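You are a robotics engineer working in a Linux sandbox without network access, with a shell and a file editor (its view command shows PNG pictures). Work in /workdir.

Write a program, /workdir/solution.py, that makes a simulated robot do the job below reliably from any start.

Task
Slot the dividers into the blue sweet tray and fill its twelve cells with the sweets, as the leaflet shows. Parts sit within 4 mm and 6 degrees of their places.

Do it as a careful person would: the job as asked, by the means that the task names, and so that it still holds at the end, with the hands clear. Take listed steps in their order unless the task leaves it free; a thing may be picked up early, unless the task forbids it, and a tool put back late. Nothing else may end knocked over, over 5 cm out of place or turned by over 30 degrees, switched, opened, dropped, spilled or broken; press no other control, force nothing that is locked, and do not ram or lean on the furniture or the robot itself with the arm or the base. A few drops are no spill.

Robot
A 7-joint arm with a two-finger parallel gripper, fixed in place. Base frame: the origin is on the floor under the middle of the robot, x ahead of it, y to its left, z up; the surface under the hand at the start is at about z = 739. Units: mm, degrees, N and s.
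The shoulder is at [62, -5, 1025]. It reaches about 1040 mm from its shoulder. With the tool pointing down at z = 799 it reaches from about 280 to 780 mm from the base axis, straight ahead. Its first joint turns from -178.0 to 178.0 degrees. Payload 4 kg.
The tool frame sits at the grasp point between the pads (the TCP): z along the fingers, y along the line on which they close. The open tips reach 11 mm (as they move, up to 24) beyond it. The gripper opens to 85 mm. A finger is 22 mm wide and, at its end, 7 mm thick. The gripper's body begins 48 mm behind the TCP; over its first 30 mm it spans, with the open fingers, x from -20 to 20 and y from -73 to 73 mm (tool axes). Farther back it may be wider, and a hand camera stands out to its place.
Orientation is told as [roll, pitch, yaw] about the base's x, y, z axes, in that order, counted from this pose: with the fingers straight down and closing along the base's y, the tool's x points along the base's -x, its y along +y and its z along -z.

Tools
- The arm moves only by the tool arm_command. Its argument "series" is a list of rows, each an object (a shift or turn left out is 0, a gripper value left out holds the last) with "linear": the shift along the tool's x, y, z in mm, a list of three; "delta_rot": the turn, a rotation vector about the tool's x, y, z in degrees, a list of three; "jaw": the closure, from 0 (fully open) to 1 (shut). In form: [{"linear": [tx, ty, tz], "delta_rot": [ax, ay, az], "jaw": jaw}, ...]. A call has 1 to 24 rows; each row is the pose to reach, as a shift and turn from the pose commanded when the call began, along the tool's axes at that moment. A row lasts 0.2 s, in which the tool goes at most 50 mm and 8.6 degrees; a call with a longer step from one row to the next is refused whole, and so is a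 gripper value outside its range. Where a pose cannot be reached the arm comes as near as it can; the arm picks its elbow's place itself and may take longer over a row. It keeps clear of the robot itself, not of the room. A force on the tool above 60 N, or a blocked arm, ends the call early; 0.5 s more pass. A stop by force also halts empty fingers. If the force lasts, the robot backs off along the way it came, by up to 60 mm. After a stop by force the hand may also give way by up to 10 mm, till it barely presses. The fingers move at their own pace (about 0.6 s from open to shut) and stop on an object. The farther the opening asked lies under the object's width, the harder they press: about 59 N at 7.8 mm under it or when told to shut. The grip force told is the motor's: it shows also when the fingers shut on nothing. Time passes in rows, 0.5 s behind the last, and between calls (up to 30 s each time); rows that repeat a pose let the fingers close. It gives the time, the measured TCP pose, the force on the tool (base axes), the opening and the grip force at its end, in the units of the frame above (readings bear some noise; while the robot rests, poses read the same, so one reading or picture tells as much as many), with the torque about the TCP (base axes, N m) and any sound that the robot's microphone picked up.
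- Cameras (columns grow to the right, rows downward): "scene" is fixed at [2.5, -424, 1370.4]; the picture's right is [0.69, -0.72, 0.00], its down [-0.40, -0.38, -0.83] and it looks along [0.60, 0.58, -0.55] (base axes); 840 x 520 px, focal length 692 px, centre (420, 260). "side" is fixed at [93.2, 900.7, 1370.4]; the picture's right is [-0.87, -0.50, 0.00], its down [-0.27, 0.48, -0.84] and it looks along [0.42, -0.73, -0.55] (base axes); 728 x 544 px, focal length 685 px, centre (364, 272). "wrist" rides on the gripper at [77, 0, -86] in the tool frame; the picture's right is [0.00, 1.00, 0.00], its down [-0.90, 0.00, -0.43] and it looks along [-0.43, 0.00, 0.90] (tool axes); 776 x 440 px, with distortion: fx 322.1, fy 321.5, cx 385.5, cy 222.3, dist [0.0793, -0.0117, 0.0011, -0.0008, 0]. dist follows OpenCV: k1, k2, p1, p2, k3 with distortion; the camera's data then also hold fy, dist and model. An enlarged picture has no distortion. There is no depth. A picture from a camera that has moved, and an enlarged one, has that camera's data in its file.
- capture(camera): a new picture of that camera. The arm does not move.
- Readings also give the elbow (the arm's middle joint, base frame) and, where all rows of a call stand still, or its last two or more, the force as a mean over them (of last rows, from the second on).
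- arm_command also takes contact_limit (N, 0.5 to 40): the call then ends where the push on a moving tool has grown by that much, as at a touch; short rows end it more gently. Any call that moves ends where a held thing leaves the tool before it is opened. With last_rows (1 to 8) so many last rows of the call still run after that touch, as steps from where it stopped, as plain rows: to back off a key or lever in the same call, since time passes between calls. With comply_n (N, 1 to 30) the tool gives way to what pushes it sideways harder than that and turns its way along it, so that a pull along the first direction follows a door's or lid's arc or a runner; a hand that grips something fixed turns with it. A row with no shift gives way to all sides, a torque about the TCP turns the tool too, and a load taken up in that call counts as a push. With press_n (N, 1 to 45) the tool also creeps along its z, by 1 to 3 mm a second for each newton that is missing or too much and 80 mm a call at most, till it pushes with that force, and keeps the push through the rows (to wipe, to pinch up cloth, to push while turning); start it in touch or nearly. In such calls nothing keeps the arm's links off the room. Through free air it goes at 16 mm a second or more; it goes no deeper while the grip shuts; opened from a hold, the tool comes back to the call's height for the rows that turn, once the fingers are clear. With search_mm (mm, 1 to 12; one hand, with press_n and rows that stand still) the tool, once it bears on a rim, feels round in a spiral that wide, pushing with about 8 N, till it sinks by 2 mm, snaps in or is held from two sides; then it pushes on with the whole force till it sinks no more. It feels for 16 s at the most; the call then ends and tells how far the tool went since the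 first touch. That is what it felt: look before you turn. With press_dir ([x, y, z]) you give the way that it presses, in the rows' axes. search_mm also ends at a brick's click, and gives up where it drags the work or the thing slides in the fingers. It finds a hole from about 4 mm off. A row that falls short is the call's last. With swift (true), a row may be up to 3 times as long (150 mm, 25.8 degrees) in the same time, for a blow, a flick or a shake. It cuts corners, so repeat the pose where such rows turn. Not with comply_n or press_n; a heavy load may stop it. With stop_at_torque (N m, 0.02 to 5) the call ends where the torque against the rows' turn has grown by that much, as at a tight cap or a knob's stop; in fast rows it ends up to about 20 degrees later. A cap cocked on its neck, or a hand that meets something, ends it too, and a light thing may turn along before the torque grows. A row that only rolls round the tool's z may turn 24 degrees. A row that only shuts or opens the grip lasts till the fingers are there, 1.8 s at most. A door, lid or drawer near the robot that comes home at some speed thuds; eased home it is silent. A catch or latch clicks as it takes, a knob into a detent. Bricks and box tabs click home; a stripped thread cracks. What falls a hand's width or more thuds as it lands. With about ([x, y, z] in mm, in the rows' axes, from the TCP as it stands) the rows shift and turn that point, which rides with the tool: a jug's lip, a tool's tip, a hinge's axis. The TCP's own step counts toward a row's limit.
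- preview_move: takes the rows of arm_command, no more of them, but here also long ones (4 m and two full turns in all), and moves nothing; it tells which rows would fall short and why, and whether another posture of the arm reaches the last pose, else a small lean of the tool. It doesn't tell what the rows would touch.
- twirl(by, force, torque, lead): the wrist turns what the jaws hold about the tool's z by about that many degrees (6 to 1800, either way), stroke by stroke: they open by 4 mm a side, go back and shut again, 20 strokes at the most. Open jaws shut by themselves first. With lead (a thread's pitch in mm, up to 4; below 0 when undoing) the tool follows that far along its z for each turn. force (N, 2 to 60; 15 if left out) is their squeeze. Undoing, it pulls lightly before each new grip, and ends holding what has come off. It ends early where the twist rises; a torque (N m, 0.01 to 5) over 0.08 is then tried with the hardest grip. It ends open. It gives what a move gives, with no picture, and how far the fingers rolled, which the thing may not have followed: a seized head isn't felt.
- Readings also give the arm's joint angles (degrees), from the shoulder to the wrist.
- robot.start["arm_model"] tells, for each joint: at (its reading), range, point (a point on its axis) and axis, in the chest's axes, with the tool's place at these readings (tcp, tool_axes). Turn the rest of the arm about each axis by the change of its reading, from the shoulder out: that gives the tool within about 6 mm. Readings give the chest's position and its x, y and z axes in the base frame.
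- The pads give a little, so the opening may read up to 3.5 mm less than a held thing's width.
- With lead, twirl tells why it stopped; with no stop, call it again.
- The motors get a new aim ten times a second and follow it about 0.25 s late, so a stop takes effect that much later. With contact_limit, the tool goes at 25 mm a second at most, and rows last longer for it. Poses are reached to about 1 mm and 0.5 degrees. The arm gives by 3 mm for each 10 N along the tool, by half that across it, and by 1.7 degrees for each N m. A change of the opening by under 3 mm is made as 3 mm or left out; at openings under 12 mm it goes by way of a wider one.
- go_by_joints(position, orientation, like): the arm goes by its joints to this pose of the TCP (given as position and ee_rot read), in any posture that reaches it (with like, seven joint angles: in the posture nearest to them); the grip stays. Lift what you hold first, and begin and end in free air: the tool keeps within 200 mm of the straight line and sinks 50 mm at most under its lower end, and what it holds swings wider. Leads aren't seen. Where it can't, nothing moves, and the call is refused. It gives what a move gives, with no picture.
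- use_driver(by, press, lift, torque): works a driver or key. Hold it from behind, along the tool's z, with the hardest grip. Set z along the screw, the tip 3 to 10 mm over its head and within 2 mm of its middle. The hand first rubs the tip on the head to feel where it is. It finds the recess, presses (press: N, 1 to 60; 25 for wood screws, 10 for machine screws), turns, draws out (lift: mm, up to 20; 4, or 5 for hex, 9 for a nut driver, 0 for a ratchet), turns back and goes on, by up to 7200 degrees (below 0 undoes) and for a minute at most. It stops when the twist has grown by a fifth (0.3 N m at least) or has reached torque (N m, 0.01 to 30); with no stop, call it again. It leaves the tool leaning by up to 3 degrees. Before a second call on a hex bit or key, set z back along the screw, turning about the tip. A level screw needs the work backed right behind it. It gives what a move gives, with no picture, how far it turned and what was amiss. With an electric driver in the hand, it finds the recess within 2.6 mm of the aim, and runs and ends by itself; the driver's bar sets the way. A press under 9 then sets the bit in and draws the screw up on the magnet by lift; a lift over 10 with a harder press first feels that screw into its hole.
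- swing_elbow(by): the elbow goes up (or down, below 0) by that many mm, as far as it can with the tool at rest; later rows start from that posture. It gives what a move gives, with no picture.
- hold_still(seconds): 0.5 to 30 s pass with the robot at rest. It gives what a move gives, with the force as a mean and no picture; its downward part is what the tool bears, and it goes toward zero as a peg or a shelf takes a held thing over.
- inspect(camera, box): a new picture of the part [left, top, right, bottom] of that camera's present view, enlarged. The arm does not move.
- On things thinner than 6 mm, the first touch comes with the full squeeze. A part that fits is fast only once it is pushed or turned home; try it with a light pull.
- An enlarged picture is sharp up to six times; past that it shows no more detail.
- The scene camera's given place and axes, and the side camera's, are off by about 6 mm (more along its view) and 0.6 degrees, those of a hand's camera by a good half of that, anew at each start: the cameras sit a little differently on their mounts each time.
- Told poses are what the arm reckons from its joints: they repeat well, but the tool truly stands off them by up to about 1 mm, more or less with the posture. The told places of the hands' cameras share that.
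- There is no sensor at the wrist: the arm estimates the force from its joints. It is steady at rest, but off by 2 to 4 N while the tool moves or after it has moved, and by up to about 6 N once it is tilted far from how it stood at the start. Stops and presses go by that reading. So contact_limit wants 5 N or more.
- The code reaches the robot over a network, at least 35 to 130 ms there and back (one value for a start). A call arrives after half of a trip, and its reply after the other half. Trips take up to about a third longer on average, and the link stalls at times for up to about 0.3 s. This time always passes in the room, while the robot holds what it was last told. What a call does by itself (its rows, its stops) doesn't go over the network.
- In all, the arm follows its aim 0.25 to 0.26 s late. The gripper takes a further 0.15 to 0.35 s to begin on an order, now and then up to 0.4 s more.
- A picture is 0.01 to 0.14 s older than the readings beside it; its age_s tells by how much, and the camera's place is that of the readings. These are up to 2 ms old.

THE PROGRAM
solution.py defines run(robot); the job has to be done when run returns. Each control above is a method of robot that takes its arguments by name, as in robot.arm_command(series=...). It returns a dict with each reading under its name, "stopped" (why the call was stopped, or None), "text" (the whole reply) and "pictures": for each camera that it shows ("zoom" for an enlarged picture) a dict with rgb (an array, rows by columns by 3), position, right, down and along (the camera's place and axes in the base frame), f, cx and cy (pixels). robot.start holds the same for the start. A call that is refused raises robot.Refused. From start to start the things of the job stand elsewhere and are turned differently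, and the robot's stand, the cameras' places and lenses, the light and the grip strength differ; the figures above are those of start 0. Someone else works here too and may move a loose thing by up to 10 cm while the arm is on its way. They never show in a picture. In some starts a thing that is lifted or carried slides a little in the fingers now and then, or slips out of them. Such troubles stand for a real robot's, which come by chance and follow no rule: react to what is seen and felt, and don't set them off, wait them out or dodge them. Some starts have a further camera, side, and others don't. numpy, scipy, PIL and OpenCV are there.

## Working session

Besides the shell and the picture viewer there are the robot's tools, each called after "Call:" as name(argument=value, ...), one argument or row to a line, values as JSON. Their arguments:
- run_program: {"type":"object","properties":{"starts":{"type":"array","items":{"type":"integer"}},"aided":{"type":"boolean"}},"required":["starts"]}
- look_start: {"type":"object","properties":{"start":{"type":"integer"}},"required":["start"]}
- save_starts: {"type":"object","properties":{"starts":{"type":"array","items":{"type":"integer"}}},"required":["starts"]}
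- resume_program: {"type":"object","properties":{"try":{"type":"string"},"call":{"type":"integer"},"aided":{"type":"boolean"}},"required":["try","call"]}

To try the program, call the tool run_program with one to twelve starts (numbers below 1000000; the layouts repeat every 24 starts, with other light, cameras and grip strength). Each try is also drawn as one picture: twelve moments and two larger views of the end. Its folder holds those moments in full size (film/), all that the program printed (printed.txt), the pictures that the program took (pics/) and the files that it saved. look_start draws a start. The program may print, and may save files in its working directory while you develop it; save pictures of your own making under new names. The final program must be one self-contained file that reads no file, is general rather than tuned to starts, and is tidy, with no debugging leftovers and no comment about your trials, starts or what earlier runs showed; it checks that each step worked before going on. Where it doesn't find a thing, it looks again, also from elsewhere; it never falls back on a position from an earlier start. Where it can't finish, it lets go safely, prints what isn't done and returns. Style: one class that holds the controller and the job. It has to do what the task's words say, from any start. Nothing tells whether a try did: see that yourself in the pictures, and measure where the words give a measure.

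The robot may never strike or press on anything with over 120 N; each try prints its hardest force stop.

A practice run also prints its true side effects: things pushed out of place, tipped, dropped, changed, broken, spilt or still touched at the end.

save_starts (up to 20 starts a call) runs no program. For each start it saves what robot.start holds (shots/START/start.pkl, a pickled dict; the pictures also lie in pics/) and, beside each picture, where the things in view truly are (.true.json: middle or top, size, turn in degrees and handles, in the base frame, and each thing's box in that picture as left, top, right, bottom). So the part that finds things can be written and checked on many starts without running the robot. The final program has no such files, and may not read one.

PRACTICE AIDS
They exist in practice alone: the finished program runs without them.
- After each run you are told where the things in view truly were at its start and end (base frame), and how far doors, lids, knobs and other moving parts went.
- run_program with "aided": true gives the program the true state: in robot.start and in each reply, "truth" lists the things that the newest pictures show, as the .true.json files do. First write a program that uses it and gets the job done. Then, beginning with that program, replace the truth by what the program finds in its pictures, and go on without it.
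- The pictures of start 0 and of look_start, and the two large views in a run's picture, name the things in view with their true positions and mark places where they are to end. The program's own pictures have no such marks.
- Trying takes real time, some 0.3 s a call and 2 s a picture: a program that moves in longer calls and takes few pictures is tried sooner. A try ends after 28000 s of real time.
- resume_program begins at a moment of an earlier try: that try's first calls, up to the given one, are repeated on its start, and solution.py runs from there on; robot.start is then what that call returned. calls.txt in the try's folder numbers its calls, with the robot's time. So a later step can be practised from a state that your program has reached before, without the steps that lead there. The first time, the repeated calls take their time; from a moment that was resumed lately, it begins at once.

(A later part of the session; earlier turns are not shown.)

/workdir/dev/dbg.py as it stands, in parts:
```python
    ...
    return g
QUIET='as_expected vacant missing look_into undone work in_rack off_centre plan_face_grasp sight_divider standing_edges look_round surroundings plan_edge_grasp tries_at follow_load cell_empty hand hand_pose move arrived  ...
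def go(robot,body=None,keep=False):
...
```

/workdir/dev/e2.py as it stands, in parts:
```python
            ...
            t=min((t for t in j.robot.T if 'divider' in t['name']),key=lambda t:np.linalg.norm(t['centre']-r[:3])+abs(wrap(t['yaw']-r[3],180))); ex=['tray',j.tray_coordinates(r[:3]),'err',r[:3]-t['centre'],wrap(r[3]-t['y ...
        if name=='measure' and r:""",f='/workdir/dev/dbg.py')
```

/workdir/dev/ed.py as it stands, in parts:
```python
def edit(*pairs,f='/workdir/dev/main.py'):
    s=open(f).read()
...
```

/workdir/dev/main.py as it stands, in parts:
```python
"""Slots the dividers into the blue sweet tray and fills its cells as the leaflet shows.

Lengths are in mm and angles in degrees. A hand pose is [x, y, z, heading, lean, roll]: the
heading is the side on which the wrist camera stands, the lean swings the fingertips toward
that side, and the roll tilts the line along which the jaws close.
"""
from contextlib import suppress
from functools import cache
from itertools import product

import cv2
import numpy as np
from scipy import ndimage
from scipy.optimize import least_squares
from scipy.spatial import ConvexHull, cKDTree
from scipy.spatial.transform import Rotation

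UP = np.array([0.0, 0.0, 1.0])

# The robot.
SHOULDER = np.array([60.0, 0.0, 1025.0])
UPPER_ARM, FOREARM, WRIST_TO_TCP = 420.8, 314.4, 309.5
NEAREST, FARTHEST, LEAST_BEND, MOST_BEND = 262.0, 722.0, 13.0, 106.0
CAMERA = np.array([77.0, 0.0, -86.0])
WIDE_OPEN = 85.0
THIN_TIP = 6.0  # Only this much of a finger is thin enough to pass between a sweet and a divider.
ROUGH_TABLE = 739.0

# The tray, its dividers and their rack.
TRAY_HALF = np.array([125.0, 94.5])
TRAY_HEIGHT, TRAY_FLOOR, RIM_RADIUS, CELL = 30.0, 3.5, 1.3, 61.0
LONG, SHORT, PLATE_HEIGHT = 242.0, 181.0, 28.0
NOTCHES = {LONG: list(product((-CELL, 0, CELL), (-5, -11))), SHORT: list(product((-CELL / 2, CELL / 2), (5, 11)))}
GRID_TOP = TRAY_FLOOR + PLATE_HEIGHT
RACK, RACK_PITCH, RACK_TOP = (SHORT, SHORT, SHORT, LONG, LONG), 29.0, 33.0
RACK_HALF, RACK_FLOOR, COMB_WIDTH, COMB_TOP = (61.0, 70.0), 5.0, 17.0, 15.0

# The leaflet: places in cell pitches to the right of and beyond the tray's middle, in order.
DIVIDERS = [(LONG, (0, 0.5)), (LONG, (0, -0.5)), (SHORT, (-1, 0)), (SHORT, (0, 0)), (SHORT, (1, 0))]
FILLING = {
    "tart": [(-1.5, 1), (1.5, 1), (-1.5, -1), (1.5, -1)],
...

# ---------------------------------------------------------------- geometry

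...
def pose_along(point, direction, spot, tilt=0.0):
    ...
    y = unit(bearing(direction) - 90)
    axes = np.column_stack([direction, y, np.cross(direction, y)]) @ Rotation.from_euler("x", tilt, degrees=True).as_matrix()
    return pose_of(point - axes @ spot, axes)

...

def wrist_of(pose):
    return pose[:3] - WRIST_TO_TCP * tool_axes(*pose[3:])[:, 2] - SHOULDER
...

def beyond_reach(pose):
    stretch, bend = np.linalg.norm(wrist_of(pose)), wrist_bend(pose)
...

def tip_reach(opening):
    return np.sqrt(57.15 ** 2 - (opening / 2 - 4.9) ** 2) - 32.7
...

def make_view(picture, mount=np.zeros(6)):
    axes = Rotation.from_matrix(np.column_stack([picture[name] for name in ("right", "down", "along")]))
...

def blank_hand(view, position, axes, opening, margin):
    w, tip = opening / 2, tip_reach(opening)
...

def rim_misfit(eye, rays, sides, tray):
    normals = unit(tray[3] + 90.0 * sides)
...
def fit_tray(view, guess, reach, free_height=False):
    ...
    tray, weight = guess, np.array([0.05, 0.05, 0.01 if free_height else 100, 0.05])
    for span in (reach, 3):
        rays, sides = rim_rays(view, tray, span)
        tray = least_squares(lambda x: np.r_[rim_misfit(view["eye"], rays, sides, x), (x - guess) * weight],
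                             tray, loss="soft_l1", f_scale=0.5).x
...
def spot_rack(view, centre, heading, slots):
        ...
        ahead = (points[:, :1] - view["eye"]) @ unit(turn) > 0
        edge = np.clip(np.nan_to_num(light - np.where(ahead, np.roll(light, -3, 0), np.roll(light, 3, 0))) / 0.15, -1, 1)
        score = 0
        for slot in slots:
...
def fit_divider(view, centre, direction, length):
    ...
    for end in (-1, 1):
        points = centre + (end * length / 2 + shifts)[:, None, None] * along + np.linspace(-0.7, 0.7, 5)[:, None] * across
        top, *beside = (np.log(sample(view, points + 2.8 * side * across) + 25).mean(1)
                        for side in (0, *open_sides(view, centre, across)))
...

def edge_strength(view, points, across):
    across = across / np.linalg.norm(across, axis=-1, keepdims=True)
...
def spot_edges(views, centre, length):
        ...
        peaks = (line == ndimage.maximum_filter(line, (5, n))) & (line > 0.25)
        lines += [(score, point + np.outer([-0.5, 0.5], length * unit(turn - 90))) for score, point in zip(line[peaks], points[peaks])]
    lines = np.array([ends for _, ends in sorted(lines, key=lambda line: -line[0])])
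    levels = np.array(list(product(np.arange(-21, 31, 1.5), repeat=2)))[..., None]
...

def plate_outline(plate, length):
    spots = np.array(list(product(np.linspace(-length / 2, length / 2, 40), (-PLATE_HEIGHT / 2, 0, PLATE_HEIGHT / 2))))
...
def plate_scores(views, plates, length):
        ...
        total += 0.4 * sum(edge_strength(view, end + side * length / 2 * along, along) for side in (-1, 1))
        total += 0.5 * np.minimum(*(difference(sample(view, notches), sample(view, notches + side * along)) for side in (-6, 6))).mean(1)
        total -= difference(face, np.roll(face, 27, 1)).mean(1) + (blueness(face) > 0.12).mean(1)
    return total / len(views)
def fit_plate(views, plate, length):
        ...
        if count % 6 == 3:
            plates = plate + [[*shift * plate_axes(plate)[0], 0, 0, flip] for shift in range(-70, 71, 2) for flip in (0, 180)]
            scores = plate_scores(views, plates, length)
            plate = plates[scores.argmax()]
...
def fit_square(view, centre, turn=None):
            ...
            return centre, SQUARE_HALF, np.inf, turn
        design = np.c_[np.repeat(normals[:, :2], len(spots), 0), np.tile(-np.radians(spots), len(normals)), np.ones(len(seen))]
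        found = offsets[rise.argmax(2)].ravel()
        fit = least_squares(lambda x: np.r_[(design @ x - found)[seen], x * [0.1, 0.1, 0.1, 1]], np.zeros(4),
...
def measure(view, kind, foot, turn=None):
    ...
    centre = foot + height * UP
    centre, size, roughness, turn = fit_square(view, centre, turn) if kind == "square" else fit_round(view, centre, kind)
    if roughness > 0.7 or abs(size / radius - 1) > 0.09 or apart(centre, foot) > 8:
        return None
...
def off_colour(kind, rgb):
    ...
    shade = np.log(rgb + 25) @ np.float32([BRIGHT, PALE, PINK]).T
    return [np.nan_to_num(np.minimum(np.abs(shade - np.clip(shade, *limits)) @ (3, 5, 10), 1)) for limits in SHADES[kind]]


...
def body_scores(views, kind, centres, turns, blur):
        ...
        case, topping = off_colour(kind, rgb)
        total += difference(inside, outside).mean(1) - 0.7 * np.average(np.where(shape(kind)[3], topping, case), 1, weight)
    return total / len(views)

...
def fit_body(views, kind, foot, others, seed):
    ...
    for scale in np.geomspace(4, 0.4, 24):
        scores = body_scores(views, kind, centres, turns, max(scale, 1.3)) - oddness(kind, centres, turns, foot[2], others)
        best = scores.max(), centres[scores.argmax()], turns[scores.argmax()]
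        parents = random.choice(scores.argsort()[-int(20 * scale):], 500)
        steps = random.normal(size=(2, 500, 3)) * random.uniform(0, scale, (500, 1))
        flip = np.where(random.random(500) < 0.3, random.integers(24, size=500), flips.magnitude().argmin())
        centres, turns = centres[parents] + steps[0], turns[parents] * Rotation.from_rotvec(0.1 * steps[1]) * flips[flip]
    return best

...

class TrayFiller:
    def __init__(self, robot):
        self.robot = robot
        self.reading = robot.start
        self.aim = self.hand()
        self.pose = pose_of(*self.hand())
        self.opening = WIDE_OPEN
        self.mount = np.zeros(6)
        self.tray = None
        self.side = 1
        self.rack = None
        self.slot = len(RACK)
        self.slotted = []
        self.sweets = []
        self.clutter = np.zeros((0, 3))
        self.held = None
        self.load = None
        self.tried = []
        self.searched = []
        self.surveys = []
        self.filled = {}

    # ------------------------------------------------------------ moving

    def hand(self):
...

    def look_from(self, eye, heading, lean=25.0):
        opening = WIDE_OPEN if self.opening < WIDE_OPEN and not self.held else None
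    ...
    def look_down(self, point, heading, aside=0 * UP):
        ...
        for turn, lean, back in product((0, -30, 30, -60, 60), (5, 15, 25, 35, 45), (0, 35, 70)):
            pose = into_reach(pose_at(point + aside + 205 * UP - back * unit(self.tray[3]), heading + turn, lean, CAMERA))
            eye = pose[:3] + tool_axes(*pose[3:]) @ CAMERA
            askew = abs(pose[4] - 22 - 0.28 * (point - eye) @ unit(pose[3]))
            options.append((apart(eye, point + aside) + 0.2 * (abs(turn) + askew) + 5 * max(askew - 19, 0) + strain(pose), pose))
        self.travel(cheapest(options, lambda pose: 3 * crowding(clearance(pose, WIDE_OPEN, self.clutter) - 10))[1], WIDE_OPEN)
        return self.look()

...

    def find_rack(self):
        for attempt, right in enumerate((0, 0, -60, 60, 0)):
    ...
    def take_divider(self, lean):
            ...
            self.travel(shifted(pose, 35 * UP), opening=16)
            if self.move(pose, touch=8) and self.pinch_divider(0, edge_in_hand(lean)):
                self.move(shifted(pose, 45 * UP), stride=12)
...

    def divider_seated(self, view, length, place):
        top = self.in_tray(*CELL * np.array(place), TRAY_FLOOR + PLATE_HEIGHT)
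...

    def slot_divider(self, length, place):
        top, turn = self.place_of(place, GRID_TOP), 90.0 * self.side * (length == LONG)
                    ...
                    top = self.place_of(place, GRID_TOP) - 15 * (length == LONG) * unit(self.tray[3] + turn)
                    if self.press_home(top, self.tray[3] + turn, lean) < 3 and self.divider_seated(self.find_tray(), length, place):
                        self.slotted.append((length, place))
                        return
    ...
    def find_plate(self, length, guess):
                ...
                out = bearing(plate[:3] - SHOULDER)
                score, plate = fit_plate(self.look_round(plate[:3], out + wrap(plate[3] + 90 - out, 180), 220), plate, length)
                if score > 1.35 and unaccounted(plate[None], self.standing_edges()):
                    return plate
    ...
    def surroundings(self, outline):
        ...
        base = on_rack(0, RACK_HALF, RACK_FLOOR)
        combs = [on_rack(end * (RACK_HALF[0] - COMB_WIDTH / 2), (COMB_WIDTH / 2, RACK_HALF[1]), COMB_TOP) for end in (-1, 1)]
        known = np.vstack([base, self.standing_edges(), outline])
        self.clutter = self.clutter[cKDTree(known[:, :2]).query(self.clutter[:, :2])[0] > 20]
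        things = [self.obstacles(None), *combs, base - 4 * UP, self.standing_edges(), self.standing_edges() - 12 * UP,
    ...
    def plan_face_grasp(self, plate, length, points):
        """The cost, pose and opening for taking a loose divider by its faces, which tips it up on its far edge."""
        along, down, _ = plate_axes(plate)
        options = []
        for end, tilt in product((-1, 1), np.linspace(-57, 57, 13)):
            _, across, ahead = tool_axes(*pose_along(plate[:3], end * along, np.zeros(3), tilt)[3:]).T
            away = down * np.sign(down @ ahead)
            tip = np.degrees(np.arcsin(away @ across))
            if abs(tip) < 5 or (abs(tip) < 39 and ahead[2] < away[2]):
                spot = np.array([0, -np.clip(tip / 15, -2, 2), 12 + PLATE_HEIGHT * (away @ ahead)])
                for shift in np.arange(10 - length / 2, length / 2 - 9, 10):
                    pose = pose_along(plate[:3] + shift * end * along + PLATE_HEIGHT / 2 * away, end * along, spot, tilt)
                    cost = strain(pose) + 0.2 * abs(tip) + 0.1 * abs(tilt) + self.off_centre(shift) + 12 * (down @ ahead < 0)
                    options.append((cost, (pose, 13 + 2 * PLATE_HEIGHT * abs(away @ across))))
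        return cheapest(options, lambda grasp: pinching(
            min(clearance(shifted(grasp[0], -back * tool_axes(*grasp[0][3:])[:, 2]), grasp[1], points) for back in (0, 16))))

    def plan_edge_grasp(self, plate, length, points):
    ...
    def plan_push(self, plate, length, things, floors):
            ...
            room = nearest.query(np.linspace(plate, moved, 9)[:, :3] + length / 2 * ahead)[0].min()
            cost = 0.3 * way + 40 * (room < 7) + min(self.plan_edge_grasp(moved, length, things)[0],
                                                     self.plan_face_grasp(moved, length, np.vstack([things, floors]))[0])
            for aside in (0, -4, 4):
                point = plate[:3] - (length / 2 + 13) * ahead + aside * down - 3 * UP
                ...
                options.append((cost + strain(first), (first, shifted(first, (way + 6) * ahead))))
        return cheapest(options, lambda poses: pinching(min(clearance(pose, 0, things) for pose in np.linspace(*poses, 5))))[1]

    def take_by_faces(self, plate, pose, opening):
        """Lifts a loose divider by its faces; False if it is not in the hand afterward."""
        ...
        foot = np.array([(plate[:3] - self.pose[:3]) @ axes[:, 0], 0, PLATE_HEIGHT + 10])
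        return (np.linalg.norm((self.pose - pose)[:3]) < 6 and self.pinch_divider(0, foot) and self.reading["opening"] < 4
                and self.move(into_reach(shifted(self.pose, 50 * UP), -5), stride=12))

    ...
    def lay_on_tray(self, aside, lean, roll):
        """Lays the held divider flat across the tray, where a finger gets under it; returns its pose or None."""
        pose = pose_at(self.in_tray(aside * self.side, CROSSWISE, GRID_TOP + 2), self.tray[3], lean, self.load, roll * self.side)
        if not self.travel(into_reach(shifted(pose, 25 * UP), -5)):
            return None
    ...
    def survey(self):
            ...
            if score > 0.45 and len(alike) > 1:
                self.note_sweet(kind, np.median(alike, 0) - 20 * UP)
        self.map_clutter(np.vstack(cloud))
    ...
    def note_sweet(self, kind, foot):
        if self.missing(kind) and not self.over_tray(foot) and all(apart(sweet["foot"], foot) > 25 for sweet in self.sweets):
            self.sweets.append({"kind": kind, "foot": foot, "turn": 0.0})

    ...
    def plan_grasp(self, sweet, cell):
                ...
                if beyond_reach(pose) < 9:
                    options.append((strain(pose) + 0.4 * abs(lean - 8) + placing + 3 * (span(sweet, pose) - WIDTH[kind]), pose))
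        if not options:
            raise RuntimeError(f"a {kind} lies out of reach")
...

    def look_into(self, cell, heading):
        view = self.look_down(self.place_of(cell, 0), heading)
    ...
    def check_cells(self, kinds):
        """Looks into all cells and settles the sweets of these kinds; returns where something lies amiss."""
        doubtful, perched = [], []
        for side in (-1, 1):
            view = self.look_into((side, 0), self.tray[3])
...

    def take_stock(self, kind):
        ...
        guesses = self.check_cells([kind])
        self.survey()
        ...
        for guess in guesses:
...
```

```bash
cd /workdir && cp dev/main.py dev/main_v7.py && python3 - <<'EOF'
import sys,ast; sys.path.insert(0,'/workdir/dev')
from ed import *
f='/workdir/dev/main.py'; s=open(f).read()
head='''"""Slots the dividers into the blue sweet tray and fills its cells as the leaflet shows.

Everything is measured with the wrist camera, which is first calibrated on the tray's rim.
Where there is more than one way to hold a thing, each way gets a cost and the cheapest is taken.

Lengths are in mm and angles in degrees. A hand pose is [x, y, z, heading, lean, roll]: the
heading is the side on which the wrist camera stands, the lean swings the fingertips toward
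that side, and the roll tilts the line along which the jaws close. A sweet's foot is the middle
of its underside.
"""
from contextlib import suppress
from functools import cache
from itertools import product

import cv2
import numpy as np
from scipy import ndimage
from scipy.optimize import least_squares
from scipy.spatial import ConvexHull, cKDTree
from scipy.spatial.transform import Rotation

UP = np.array([0.0, 0.0, 1.0])

# The robot.
SHOULDER = np.array([60.0, 0.0, 1025.0])
UPPER_ARM, FOREARM, WRIST_TO_TCP = 420.8, 314.4, 309.5
NEAREST, FARTHEST = 262.0, 722.0  # The wrist's distance from the shoulder.
LEAST_BEND, MOST_BEND = 13.0, 106.0  # The angle between forearm and tool.
CAMERA = np.array([77.0, 0.0, -86.0])
WIDE_OPEN = 85.0
THIN_TIP = 6.0  # Only this much of a finger is thin enough to pass between a sweet and a divider.
ROUGH_TABLE = 739.0  # Serves only to aim the first look at the tray, which measures the true height.

# The tray and its dividers.
TRAY_HALF = np.array([125.0, 94.5])
TRAY_HEIGHT, TRAY_FLOOR, RIM_RADIUS, CELL = 30.0, 3.5, 1.3, 61.0
LONG, SHORT, PLATE_HEIGHT = 242.0, 181.0, 28.0
GRID_TOP = TRAY_FLOOR + PLATE_HEIGHT
CROSSWISE = -10.0  # How far beyond the tray's middle a divider is put across it to be taken anew.
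# Points in a divider's notches: along it and down from its middle.
NOTCHES = {LONG: list(product((-CELL, 0, CELL), (-5, -11))), SHORT: list(product((-CELL / 2, CELL / 2), (5, 11)))}

# The rack, with its dividers from near to far. They stand in two combs.
RACK, RACK_PITCH, RACK_TOP = (SHORT, SHORT, SHORT, LONG, LONG), 29.0, 33.0
RACK_HALF, RACK_FLOOR, COMB_WIDTH, COMB_TOP = (61.0, 70.0), 5.0, 17.0, 15.0

# The leaflet: places in cell pitches to the right of and beyond the tray's middle, in order.
DIVIDERS = [(LONG, (0, 0.5)), (LONG, (0, -0.5)), (SHORT, (-1, 0)), (SHORT, (0, 0)), (SHORT, (1, 0))]
FILLING = {
    "tart": [(-1.5, 1), (1.5, 1), (-1.5, -1), (1.5, -1)],
    "square": [(-0.5, 1), (-1.5, 0), (1.5, 0), (0.5, -1)],
    "drop": [(0.5, 1), (-0.5, -1)],
    "ball": [(-0.5, 0), (0.5, 0)],
}

# The sweets. The rim is the top of the widest part; a profile lists the radius and height of rings.
WIDTH = {"tart": 44.0, "square": 35.0, "drop": 41.0, "ball": 39.6}
HEIGHT = {"tart": 21.5, "square": 27.0, "drop": 27.0, "ball": 29.5}
RIM = {"tart": 18.5, "square": 28.0, "drop": 14.3, "ball": 14.0}
PROFILES = {"tart": [(19.3, 0), (22, 19), (20.5, 21.5)], "square": [(24.3, 0), (24.3, 27)],
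            "drop": [(17, 0), (20.6, 14.3), (14, 22), (6, 27)], "ball": [(16, 0), (19.8, 14), (13, 23), (5, 29.5)]}
SQUARE_HALF = 17.1

# How far below its rim the pads take a sweet, and the openings that hold it gently and let it go in a cell.
OVERLAP = {"tart": 8.0, "square": 8.0, "drop": 4.0, "ball": 4.0}
HOLD = {"tart": 40.2, "square": 32.8, "drop": 38.8, "ball": 37.4}
LET_GO = {"tart": 46.0, "square": 39.0, "drop": 44.0, "ball": 43.0}
LEANS = range(-10, 56, 5)  # The leans at which a sweet may be held.
CARRY = 42.0  # The height of a carried sweet's foot over the table.

# The cost of setting a sweet down to take it anew, and of a pose that leaves the fingers no room.
RELAY_COST, NO_ROOM = 50.0, 100.0

# Colours are weights on the logarithms of red, green and blue.
BRIGHT, PALE, RED, PINK, VIOLET = (1 / 3, 1 / 3, 1 / 3), (-1, 0, 1), (1, -1, 0), (0.5, -1, 0.5), (0, -1, 1)
GREEN, YELLOW = (-0.5, 1, -0.5), (0.5, 0.5, -0.3)
# A sweet's clearest outline from above: its colour, radius and height. The drop's is a thin line.
OUTLINES = {"tart": (PALE, 15.5, 18.0), "square": (PINK, SQUARE_HALF, 26.0),
            "drop": (YELLOW, 21.0, 14.3), "ball": (GREEN, 20.3, 14.0)}
# How bright, pale and pink a sweet's case and its topping are, at least and at most.
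SHADES = {"tart": [[(4.5, -1.3, -0.35), (5.6, -0.4, 0.0)], [(5.0, -0.4, -0.15), (5.7, 0.1, 0.05)]],
          "square": [[(4.8, -0.45, -0.1), (5.7, 0.1, 0.06)], [(4.8, -0.7, 0.08), (5.7, 0.05, 0.5)]],
          "drop": [[(4.2, -1.9, -0.8), (5.4, -0.7, -0.15)], [(4.0, -1.2, -0.08), (5.1, -0.3, 0.25)]],
          "ball": [[(3.5, -0.45, -1.0), (5.0, 0.7, -0.25)], [(4.8, -0.55, -0.16), (5.7, 0.0, 0.05)]]}
# A sweet's marks: a colour, two radii to compare it on, and the contrasts that score 0 and 1.
MARKS = {
    "tart": [(PALE, 12, 17, 0.05, 0.4), (RED, 19.5, 12, 0, 0.15), (PALE, 11, None, -0.6, -0.25),
             (BRIGHT, 12, 18.5, 0, 0.15), (BRIGHT, 2, 13, -0.2, -0.05)],
    "square": [(VIOLET, 14, 27, 0, 0.12), (VIOLET, 11, None, -0.28, -0.06), (PINK, 13, None, -0.02, 0.04),
               (RED, 13, None, 0, 0.12), (BRIGHT, 4, 21, -0.2, 0.02), (BRIGHT, 13, None, 4.3, 4.8),
               (BRIGHT, 14, 3, -0.25, -0.1)],
    "drop": [(PINK, 11, 19.5, 0, 0.22), (BRIGHT, None, 14.5, -5.1, -4.7), (RED, 15, 20, -0.06, 0.1),
             (PINK, 5, 18, 0, 0.18), (BRIGHT, 5, 17.5, -0.25, 0.1), (RED, 9, None, 0.05, 0.25)],
    "ball": [(BRIGHT, 11, 18, 0.3, 0.7), (RED, 11, 17, -0.11, 0.08), (BRIGHT, 3, 18, 0.3, 0.7),
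             (BRIGHT, 9, None, 4.2, 4.7)],
}


'''
i=s.index('# ---------------------------------------------------------------- geometry')
s=head+s[i:]
DOC={
'unit':'The level direction at an angle from the base\'s x.',
'apart':'The level distance of points from a point.',
'pose_of':'The hand pose for a position and tool axes, with the heading nearest to outward.',
'wrist_of':'Where the wrist stands, seen from the shoulder.',
'beyond_reach':'About how many mm a pose lies outside what the arm can do.',
'tip_reach':'How far the fingertips reach beyond the TCP.',
'row':'Points along a level line.',
'frame':'Points round a level rectangle.',
'project':'The pixels at which points appear.',
'make_view':'A picture with its camera, corrected by the shift and turn of the camera on its mount.',
'blank_hand':'Blanks the parts of a wrist view that the fingers and the gripper\'s body hide.',
'rim_misfit':'How far rays pass from the rounded outer edges of the rim.',
'edge_strength':'How clearly the colours differ on the two sides of a line of points.',
'plate_outline':'Points along the edges and the middle of a loose divider.',
'tint':'A colour without its brightness.',
'grip':'Moves the jaws alone.',
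'look_from':'A view from as near to a camera place as the arm gets.',
'in_tray':'The point at these distances from the middle of the tray\'s underside.',
'in_rack':'The middle of the top edge of the divider in a slot of the rack.',
'find_rack':'Measures the next divider, and looks for the rack from several places if that is not seen.',
'pinch_divider':'Closes the jaws on a divider; False if there is none between them.',
'divider_seated':'Whether a divider\'s top edge shows along its place.',
'slot_divider':'Takes the next divider from the rack, slots it in and checks by touch and sight that it is home.',
'push':'Lowers the shut fingers at the first pose and moves them gently to the last.',
'missing':'Whether fewer loose sweets of a kind are known than cells wait for one.',
'note_sweet':'Adds a sweet to the loose ones, if it is new and one of its kind is missing.',
'release':'Opens the jaws and lifts the hand clear.',
'look_into':'A close view of a cell, in which the tray has been measured anew.',
'work':'Does the leaflet\'s steps in order and ends with the hand well above the tray.',
}
L=s.split('\n')
for n in sorted([n for n in ast.walk(ast.parse(s)) if isinstance(n,ast.FunctionDef) and n.col_offset<=4 and n.name in DOC and not ast.get_docstring(n)],key=lambda n:-n.lineno):
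    L.insert(n.lineno,' '*(n.col_offset+4)+'"""'+DOC[n.name]+'"""')
open(f,'w').write('\n'.join(L))
edit(
'''    axes = np.column_stack([direction, y, np.cross(direction, y)]) @ Rotation.from_euler("x", tilt, degrees=True).as_matrix()
''','''    tilting = Rotation.from_euler("x", tilt, degrees=True).as_matrix()
    axes = np.column_stack([direction, y, np.cross(direction, y)]) @ tilting
''',
'''    for span in (reach, 3):
        rays, sides = rim_rays(view, tray, span)
''','''    for band in (reach, 3):
        rays, sides = rim_rays(view, tray, band)
''',
'''        edge = np.clip(np.nan_to_num(light - np.where(ahead, np.roll(light, -3, 0), np.roll(light, 3, 0))) / 0.15, -1, 1)
''','''        behind = np.where(ahead, np.roll(light, -3, 0), np.roll(light, 3, 0))
        edge = np.clip(np.nan_to_num(light - behind) / 0.15, -1, 1)
''',
'''        points = centre + (end * length / 2 + shifts)[:, None, None] * along + np.linspace(-0.7, 0.7, 5)[:, None] * across
''','''        line = centre + (end * length / 2 + shifts)[:, None, None] * along
        points = line + np.linspace(-0.7, 0.7, 5)[:, None] * across
''',
'''        lines += [(score, point + np.outer([-0.5, 0.5], length * unit(turn - 90))) for score, point in zip(line[peaks], points[peaks])]
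''','''        to_ends = np.outer([-0.5, 0.5], length * unit(turn - 90))
        lines += [(score, point + to_ends) for score, point in zip(line[peaks], points[peaks])]
''',
'''        total += 0.5 * np.minimum(*(difference(sample(view, notches), sample(view, notches + side * along)) for side in (-6, 6))).mean(1)
''','''        flanks = [difference(sample(view, notches), sample(view, notches + side * along)) for side in (-6, 6)]
        total += 0.5 * np.minimum(*flanks).mean(1)
''',
'''            plates = plate + [[*shift * plate_axes(plate)[0], 0, 0, flip] for shift in range(-70, 71, 2) for flip in (0, 180)]
''','''            along = plate_axes(plate)[0]
            plates = plate + [[*shift * along, 0, 0, flip] for shift, flip in product(range(-70, 71, 2), (0, 180))]
''',
'''        design = np.c_[np.repeat(normals[:, :2], len(spots), 0), np.tile(-np.radians(spots), len(normals)), np.ones(len(seen))]
''','''        levers = np.tile(-np.radians(spots), len(normals))
        design = np.c_[np.repeat(normals[:, :2], len(spots), 0), levers, np.ones(len(seen))]
''',
'''    centre, size, roughness, turn = fit_square(view, centre, turn) if kind == "square" else fit_round(view, centre, kind)
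''','''    fit = fit_square(view, centre, turn) if kind == "square" else fit_round(view, centre, kind)
    centre, size, roughness, turn = fit
''',
'''    return [np.nan_to_num(np.minimum(np.abs(shade - np.clip(shade, *limits)) @ (3, 5, 10), 1)) for limits in SHADES[kind]]
''','''    excesses = [np.abs(shade - np.clip(shade, *limits)) for limits in SHADES[kind]]
    return [np.nan_to_num(np.minimum(excess @ (3, 5, 10), 1)) for excess in excesses]
''',
'''        total += difference(inside, outside).mean(1) - 0.7 * np.average(np.where(shape(kind)[3], topping, case), 1, weight)
''','''        unlike = np.average(np.where(shape(kind)[3], topping, case), 1, weight)
        total += difference(inside, outside).mean(1) - 0.7 * unlike
''',
'''        scores = body_scores(views, kind, centres, turns, max(scale, 1.3)) - oddness(kind, centres, turns, foot[2], others)
''','''        scores = body_scores(views, kind, centres, turns, max(scale, 1.3))
        scores -= oddness(kind, centres, turns, foot[2], others)
''',
'''        steps = random.normal(size=(2, 500, 3)) * random.uniform(0, scale, (500, 1))
''','''        shifts, twists = random.normal(size=(2, 500, 3)) * random.uniform(0, scale, (500, 1))
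''',
'''        centres, turns = centres[parents] + steps[0], turns[parents] * Rotation.from_rotvec(0.1 * steps[1]) * flips[flip]
''','''        centres, turns = centres[parents] + shifts, turns[parents] * Rotation.from_rotvec(0.1 * twists) * flips[flip]
''',
'''class TrayFiller:
    def __init__(self, robot):
        self.robot = robot
        self.reading = robot.start
        self.aim = self.hand()
        self.pose = pose_of(*self.hand())
        self.opening = WIDE_OPEN
        self.mount = np.zeros(6)
        self.tray = None
        self.side = 1
        self.rack = None
        self.slot = len(RACK)
        self.slotted = []
        self.sweets = []
        self.clutter = np.zeros((0, 3))
        self.held = None
        self.load = None
        self.tried = []
        self.searched = []
        self.surveys = []
        self.filled = {}
''','''class TrayFiller:
    """Drives the arm, keeps track of what lies where, and does the job."""

    def __init__(self, robot):
        self.robot = robot
        self.reading = robot.start
        self.aim = self.hand()  # The position and axes from which the next rows count.
        self.pose = pose_of(*self.hand())
        self.opening = WIDE_OPEN
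        self.mount = np.zeros(6)  # The wrist camera's shift and turn; zero until it is calibrated.
        self.held = None  # "divider", a kind of sweet or None.
        self.load = None  # The point, in tool axes, by which the held thing is placed.
        self.tray = None  # [x, y, table height, heading]
        self.side = 1  # 1 if the camera turns to the left for the long dividers, -1 if to the right.
        self.rack = None  # [x, y, height of the dividers' tops, heading]
        self.slot = len(RACK)  # The rack's slot that the present divider comes from.
        self.slotted = []
        self.sweets = []  # The loose sweets, each with its kind, foot and turn.
        self.filled = {}  # For each filled cell, its sweet's misplacement.
        self.clutter = np.zeros((0, 3))  # Points on all else that stands on the table.
        self.surveys = []  # The views of the first and of the latest survey.
        self.tried = []  # Where sweets have been reached for.
        self.searched = []  # Where fallen sweets have been looked for.
''',
'''            pose = into_reach(pose_at(point + aside + 205 * UP - back * unit(self.tray[3]), heading + turn, lean, CAMERA))
''','''            wanted = point + aside + 205 * UP - back * unit(self.tray[3])
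            pose = into_reach(pose_at(wanted, heading + turn, lean, CAMERA))
''',
'''            options.append((apart(eye, point + aside) + 0.2 * (abs(turn) + askew) + 5 * max(askew - 19, 0) + strain(pose), pose))
        self.travel(cheapest(options, lambda pose: 3 * crowding(clearance(pose, WIDE_OPEN, self.clutter) - 10))[1], WIDE_OPEN)
''','''            cost = apart(eye, point + aside) + 0.2 * (abs(turn) + askew) + 5 * max(askew - 19, 0)
            options.append((cost + strain(pose), pose))
        _, pose = cheapest(options, lambda pose: 3 * crowding(clearance(pose, WIDE_OPEN, self.clutter) - 10))
        self.travel(pose, WIDE_OPEN)
''',
'''                    if self.press_home(top, self.tray[3] + turn, lean) < 3 and self.divider_seated(self.find_tray(), length, place):
''','''                    proud = self.press_home(top, self.tray[3] + turn, lean)
                    if proud < 3 and self.divider_seated(self.find_tray(), length, place):
''',
'''                score, plate = fit_plate(self.look_round(plate[:3], out + wrap(plate[3] + 90 - out, 180), 220), plate, length)
''','''                views = self.look_round(plate[:3], out + wrap(plate[3] + 90 - out, 180), 220)
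                score, plate = fit_plate(views, plate, length)
''',
'''        combs = [on_rack(end * (RACK_HALF[0] - COMB_WIDTH / 2), (COMB_WIDTH / 2, RACK_HALF[1]), COMB_TOP) for end in (-1, 1)]
''','''        combs = [on_rack(end * (RACK_HALF[0] - COMB_WIDTH / 2), (COMB_WIDTH / 2, RACK_HALF[1]), COMB_TOP)
                 for end in (-1, 1)]
''',
'''                    pose = pose_along(plate[:3] + shift * end * along + PLATE_HEIGHT / 2 * away, end * along, spot, tilt)
                    cost = strain(pose) + 0.2 * abs(tip) + 0.1 * abs(tilt) + self.off_centre(shift) + 12 * (down @ ahead < 0)
                    options.append((cost, (pose, 13 + 2 * PLATE_HEIGHT * abs(away @ across))))
        return cheapest(options, lambda grasp: pinching(
            min(clearance(shifted(grasp[0], -back * tool_axes(*grasp[0][3:])[:, 2]), grasp[1], points) for back in (0, 16))))
''','''                    edge = plate[:3] + shift * end * along + PLATE_HEIGHT / 2 * away
                    pose = pose_along(edge, end * along, spot, tilt)
                    cost = 0.2 * abs(tip) + 0.1 * abs(tilt) + self.off_centre(shift) + 12 * (down @ ahead < 0)
                    options.append((cost + strain(pose), (pose, 13 + 2 * PLATE_HEIGHT * abs(away @ across))))
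        return cheapest(options, tightness)
''',
'''which tips it up on its far edge."""
''','''which tips it up on its far edge."""
        def tightness(grasp):
            pose, opening = grasp
            before = shifted(pose, -16 * tool_axes(*pose[3:])[:, 2])
            return pinching(min(clearance(before, opening, points), clearance(pose, opening, points)))

''',
'''        along, down, _ = plate_axes(plate)
        depth, opening = PLATE_HEIGHT / 2 * abs(down[2]) + 4, PLATE_HEIGHT * np.hypot(*down[:2]) + 7
        options = []
        for end, shift in product((-1, 1), np.linspace(10 - length / 2, length / 2 - 10, 15)) if abs(down[2]) < 0.6 else ():
            pose = pose_along(plate[:3] + shift * end * along, end * along, np.array([0, 0, tip_reach(opening) - depth]))
            reversed_ = end * self.side * np.cross(along, down)[2] < 0
            options.append((0.2 * strain(pose) + 5 * beyond_reach(pose) + self.off_centre(shift) + 25 * reversed_, (pose, opening)))
        return cheapest(options, lambda grasp: pinching(min(clearance(grasp[0], opening - shut, points) for shut in (0, 9))))
''','''        along, down, _ = plate_axes(plate)
        if abs(down[2]) >= 0.6:
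            return np.inf, None
        opening = PLATE_HEIGHT * np.hypot(*down[:2]) + 7
        spot = np.array([0, 0, tip_reach(opening) - PLATE_HEIGHT / 2 * abs(down[2]) - 4])
        options = []
        for end, shift in product((-1, 1), np.linspace(10 - length / 2, length / 2 - 10, 15)):
            pose = pose_along(plate[:3] + shift * end * along, end * along, spot)
            wrong_way_round = end * self.side * np.cross(along, down)[2] < 0
            cost = 0.2 * strain(pose) + 5 * beyond_reach(pose) + self.off_centre(shift) + 25 * wrong_way_round
            options.append((cost, (pose, opening)))
        return cheapest(options, lambda grasp: pinching(
            min(clearance(grasp[0], opening - shut, points) for shut in (0, 9))))
''',
'''            cost = 0.3 * way + 40 * (room < 7) + min(self.plan_edge_grasp(moved, length, things)[0],
                                                     self.plan_face_grasp(moved, length, np.vstack([things, floors]))[0])
''','''            grasping = min(self.plan_edge_grasp(moved, length, things)[0],
                           self.plan_face_grasp(moved, length, np.vstack([things, floors]))[0])
            cost = 0.3 * way + 40 * (room < 7) + grasping
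''',
'''        return cheapest(options, lambda poses: pinching(min(clearance(pose, 0, things) for pose in np.linspace(*poses, 5))))[1]
''','''        return cheapest(options, lambda poses: pinching(
            min(clearance(pose, 0, things) for pose in np.linspace(*poses, 5))))[1]
''',
'''        return (np.linalg.norm((self.pose - pose)[:3]) < 6 and self.pinch_divider(0, foot) and self.reading["opening"] < 4
                and self.move(''','''        return (np.linalg.norm((self.pose - pose)[:3]) < 6 and self.pinch_divider(0, foot)
                and self.reading["opening"] < 4 and self.move(''',
'''        pose = pose_at(self.in_tray(aside * self.side, CROSSWISE, GRID_TOP + 2), self.tray[3], lean, self.load, roll * self.side)
''','''        point = self.in_tray(aside * self.side, CROSSWISE, GRID_TOP + 2)
        pose = pose_at(point, self.tray[3], lean, self.load, roll * self.side)
''',
'''        if self.missing(kind) and not self.over_tray(foot) and all(apart(sweet["foot"], foot) > 25 for sweet in self.sweets):
''','''        new = all(apart(sweet["foot"], foot) > 25 for sweet in self.sweets)
        if new and self.missing(kind) and not self.over_tray(foot):
''',
'''                    options.append((strain(pose) + 0.4 * abs(lean - 8) + placing + 3 * (span(sweet, pose) - WIDTH[kind]), pose))
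''','''                    skew = span(sweet, pose) - WIDTH[kind]
                    options.append((strain(pose) + 0.4 * abs(lean - 8) + placing + 3 * skew, pose))
''',
'''        awkward = [sweet["foot"] for sweet in self.sweets if sweet["kind"] == kind and visits(self.tried, sweet["foot"]) > 2]
''','''        awkward = [sweet["foot"] for sweet in self.sweets
                   if sweet["kind"] == kind and visits(self.tried, sweet["foot"]) > 2]
''',
'''            known = [sweet["foot"] for sweet in self.sweets] + [self.place_of(cell) for cell in self.filled]
            new = [point for point in spot_arrivals(self.surveys[0], self.surveys[-1], kind, self.in_tray(0, -60, 15))
                   if not visits(known, point)]
''','''            arrivals = spot_arrivals(self.surveys[0], self.surveys[-1], kind, self.in_tray(0, -60, 15))
            new = [point for point in arrivals if not visits(self.known_feet(), point)]
''',
'''    def take_stock(self, kind):
''','''    def known_feet(self):
        return [sweet["foot"] for sweet in self.sweets] + [self.place_of(cell) for cell in self.filled]

    def take_stock(self, kind):
''',
'''        known, fits = [sweet["foot"] for sweet in self.sweets] + [self.place_of(cell) for cell in self.filled], []
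''','''        known, fits = self.known_feet(), []
''',
'''        skin, options = centre + turn.apply(shape(kind, 2000)[1]), []
        for heading, lean in product(bearing(centre - SHOULDER) + np.arange(-105, 106, 5.0), (-40, -30, -15, 0, 8, 15, 30, 40, 50)):
''','''        def repeats(grasp):
            return sum(np.abs(grasp[0] - pose).max() < 12 for pose in earlier)

        skin, options = centre + turn.apply(shape(kind, 2000)[1]), []
        headings = bearing(centre - SHOULDER) + np.arange(-105, 106, 5.0)
        for heading, lean in product(headings, (-40, -30, -15, 0, 8, 15, 30, 40, 50)):
''',
'''            cost = strain(pose_at(centre, heading, lean, 15 * UP)) + 1.5 * skew + 0.6 * righting(kind, turn.apply(UP) @ axes)[0]
''','''            askew = righting(kind, turn.apply(UP) @ axes)[0]
            cost = strain(pose_at(centre, heading, lean, 15 * UP)) + 1.5 * skew + 0.6 * askew
''',
'''        grasp = cheapest(options, lambda grasp: tightness(grasp) + 20 * sum(np.abs(grasp[0] - pose).max() < 12 for pose in earlier))[1]
''','''        _, grasp = cheapest(options, lambda grasp: tightness(grasp) + 20 * repeats(grasp))
''',
'''            points = np.vstack([things[apart(things, centre) < things[:, 2] - foot[2] + 110], floors[apart(floors, centre) < 45]])
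''','''            near = apart(things, centre) < things[:, 2] - foot[2] + 110
            points = np.vstack([things[near], floors[apart(floors, centre) < 45]])
''',
'''        left = [f"{len(DIVIDERS) - len(self.slotted)} dividers to slot in"] * (len(self.slotted) < len(DIVIDERS))
        left += [f"{len(self.vacant(kind))} {kind}s to put in" for kind in FILLING if self.vacant(kind)]
        return left + [f"a {kind} to centre" for kind in FILLING for cell in FILLING[kind] if self.filled.get(cell, 0) > 1]
''','''        counts = {"dividers not slotted in": len(DIVIDERS) - len(self.slotted)}
        for kind, cells in FILLING.items():
            counts[f"{kind}s not in their cells"] = len(self.vacant(kind))
            counts[f"{kind}s off centre"] = sum(self.filled.get(cell, 0) > 1 for cell in cells)
        return "; ".join(f"{what}: {count}" for what, count in counts.items() if count)
''',
'''        try:
            self.work()
        except (RuntimeError, self.robot.Refused) as trouble:
            print(f"Stopped: {trouble}.")
            if self.mount.any():
                with suppress(RuntimeError, self.robot.Refused):
                    self.let_go()
        print("Not done: " + ", ".join(self.undone()) if self.undone() else "The tray is filled.")
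''','''        """Does the job. Whatever stops it, the hand lets go safely and what is left is told."""
        try:
            self.work()
        except Exception as trouble:
            print(f"Stopped: {trouble}.")
            if self.mount.any():
                with suppress(RuntimeError, self.robot.Refused):
                    self.let_go()
        print(f"Not done ({self.undone()})." if self.undone() else "The tray is filled.")
''')
EOF
awk 'length>120{print FILENAME": "FNR": "$0}' dev/main.py; wc dev/main.py; cat dev/whole.py dev/sdrop.py
```

```text
dev/main.py: 1634:             spots = spot_sweets(view, self.place_of((side, 0), GRID_TOP + 20), 110, {kind: MARKS[kind] for kind in kinds})
dev/main.py: 1637:         return perched + [self.place_of(cell) for kind, cell in doubtful if not (kind in kinds and self.settle(kind, cell))]
 1837 12371 99099 dev/main.py
import sys; sys.path.insert(0,'/workdir/dev')
def run(robot):
    import dbg; dbg.go(robot,None,True)
import sys; sys.path.insert(0,'/workdir/dev')
import numpy as np
CHANCE={'tart':0.7,'square':0.7,'drop':1,'ball':1}
def rig(j,rng):
    from dbg import say
    st={'d':None}; real=j.robot.r.arm_command
    class R:
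        def __getattr__(s,n): return getattr(base,n)
        def arm_command(s,series,**k):
            if st['d'] is not None and j.held:
                ds=[np.linalg.norm((j.aim[1]@r.get('linear',[0,0,0]))[:2]) for r in series]
                if ds[-1]>25:
                    i=min(int(np.searchsorted(ds,st['d'])),len(series)-2); st['d']=None
                    rows=[dict(r) for r in series[:i+3]]
                    for r in rows[i:]: r['jaw']=1-(j.opening+14)/85
                    say('DROP',ds[i],'of',ds[-1]); real(series=rows); r=real(series=[{'jaw':1-j.opening/85}]); r['stopped']='the held thing left the tool'; return r
            return real(series=series,**k)
    base=j.robot.r; j.robot.r=R(); return st
def body(j):
    rng=np.random.default_rng(); st=rig(j,rng); bring=j.bring_sweet; seen=set()
    def f(kind,cell):
        st['d']=rng.uniform(20,120) if cell not in seen and rng.random()<CHANCE[kind] else None; seen.add(cell)
        r=bring(kind,cell); st['d']=None; return r
    j.bring_sweet=f; j.run()
def run(robot):
    import dbg; dbg.go(robot,body,True)
```

```bash
cd /workdir && python3 - <<'EOF'
import sys,ast; sys.path.insert(0,'/workdir/dev')
from ed import *
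edit('''            spots = spot_sweets(view, self.place_of((side, 0), GRID_TOP + 20), 110, {kind: MARKS[kind] for kind in kinds})
''','''            spots = spot_sweets(view, self.place_of((side, 0), GRID_TOP + 20), 110, marks)
''','''        doubtful, perched = [], []
''','''        doubtful, perched, marks = [], [], {kind: MARKS[kind] for kind in kinds}
''','''        return perched + [self.place_of(cell) for kind, cell in doubtful if not (kind in kinds and self.settle(kind, cell))]
''','''        unsettled = [cell for kind, cell in doubtful if not (kind in kinds and self.settle(kind, cell))]
        return perched + [self.place_of(cell) for cell in unsettled]
''')
edit("QUIET='as_expected","QUIET='known_feet handicaps without_ghosts as_expected",f='/workdir/dev/dbg.py')
EOF
awk 'length>120' dev/main.py; cp dev/whole.py solution.py; df -h /workdir | tail -1; du -sh runs; cat dev/E
```

```text
/dev/vda        252G   19G   63G  23% /
16G	runs
#!/bin/bash
python /workdir/dev/ev.py "$@" | sed 's/ T(\(-\?[0-2]\.[0-9]*\),\(-\?[0-2]\.[0-9]*\)\( y-\?[0-3][.0-9]*\)\?)/ ok/g; s/|[12][48] p[-0-9.]* //g; s/ LEFT\[put_swee\]@[0-9]* notput@[0-9]*//g; s/survey/S/g; s/stand_ set_do/up/g; s/ D[0-9]* S ok/ ./g'
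```

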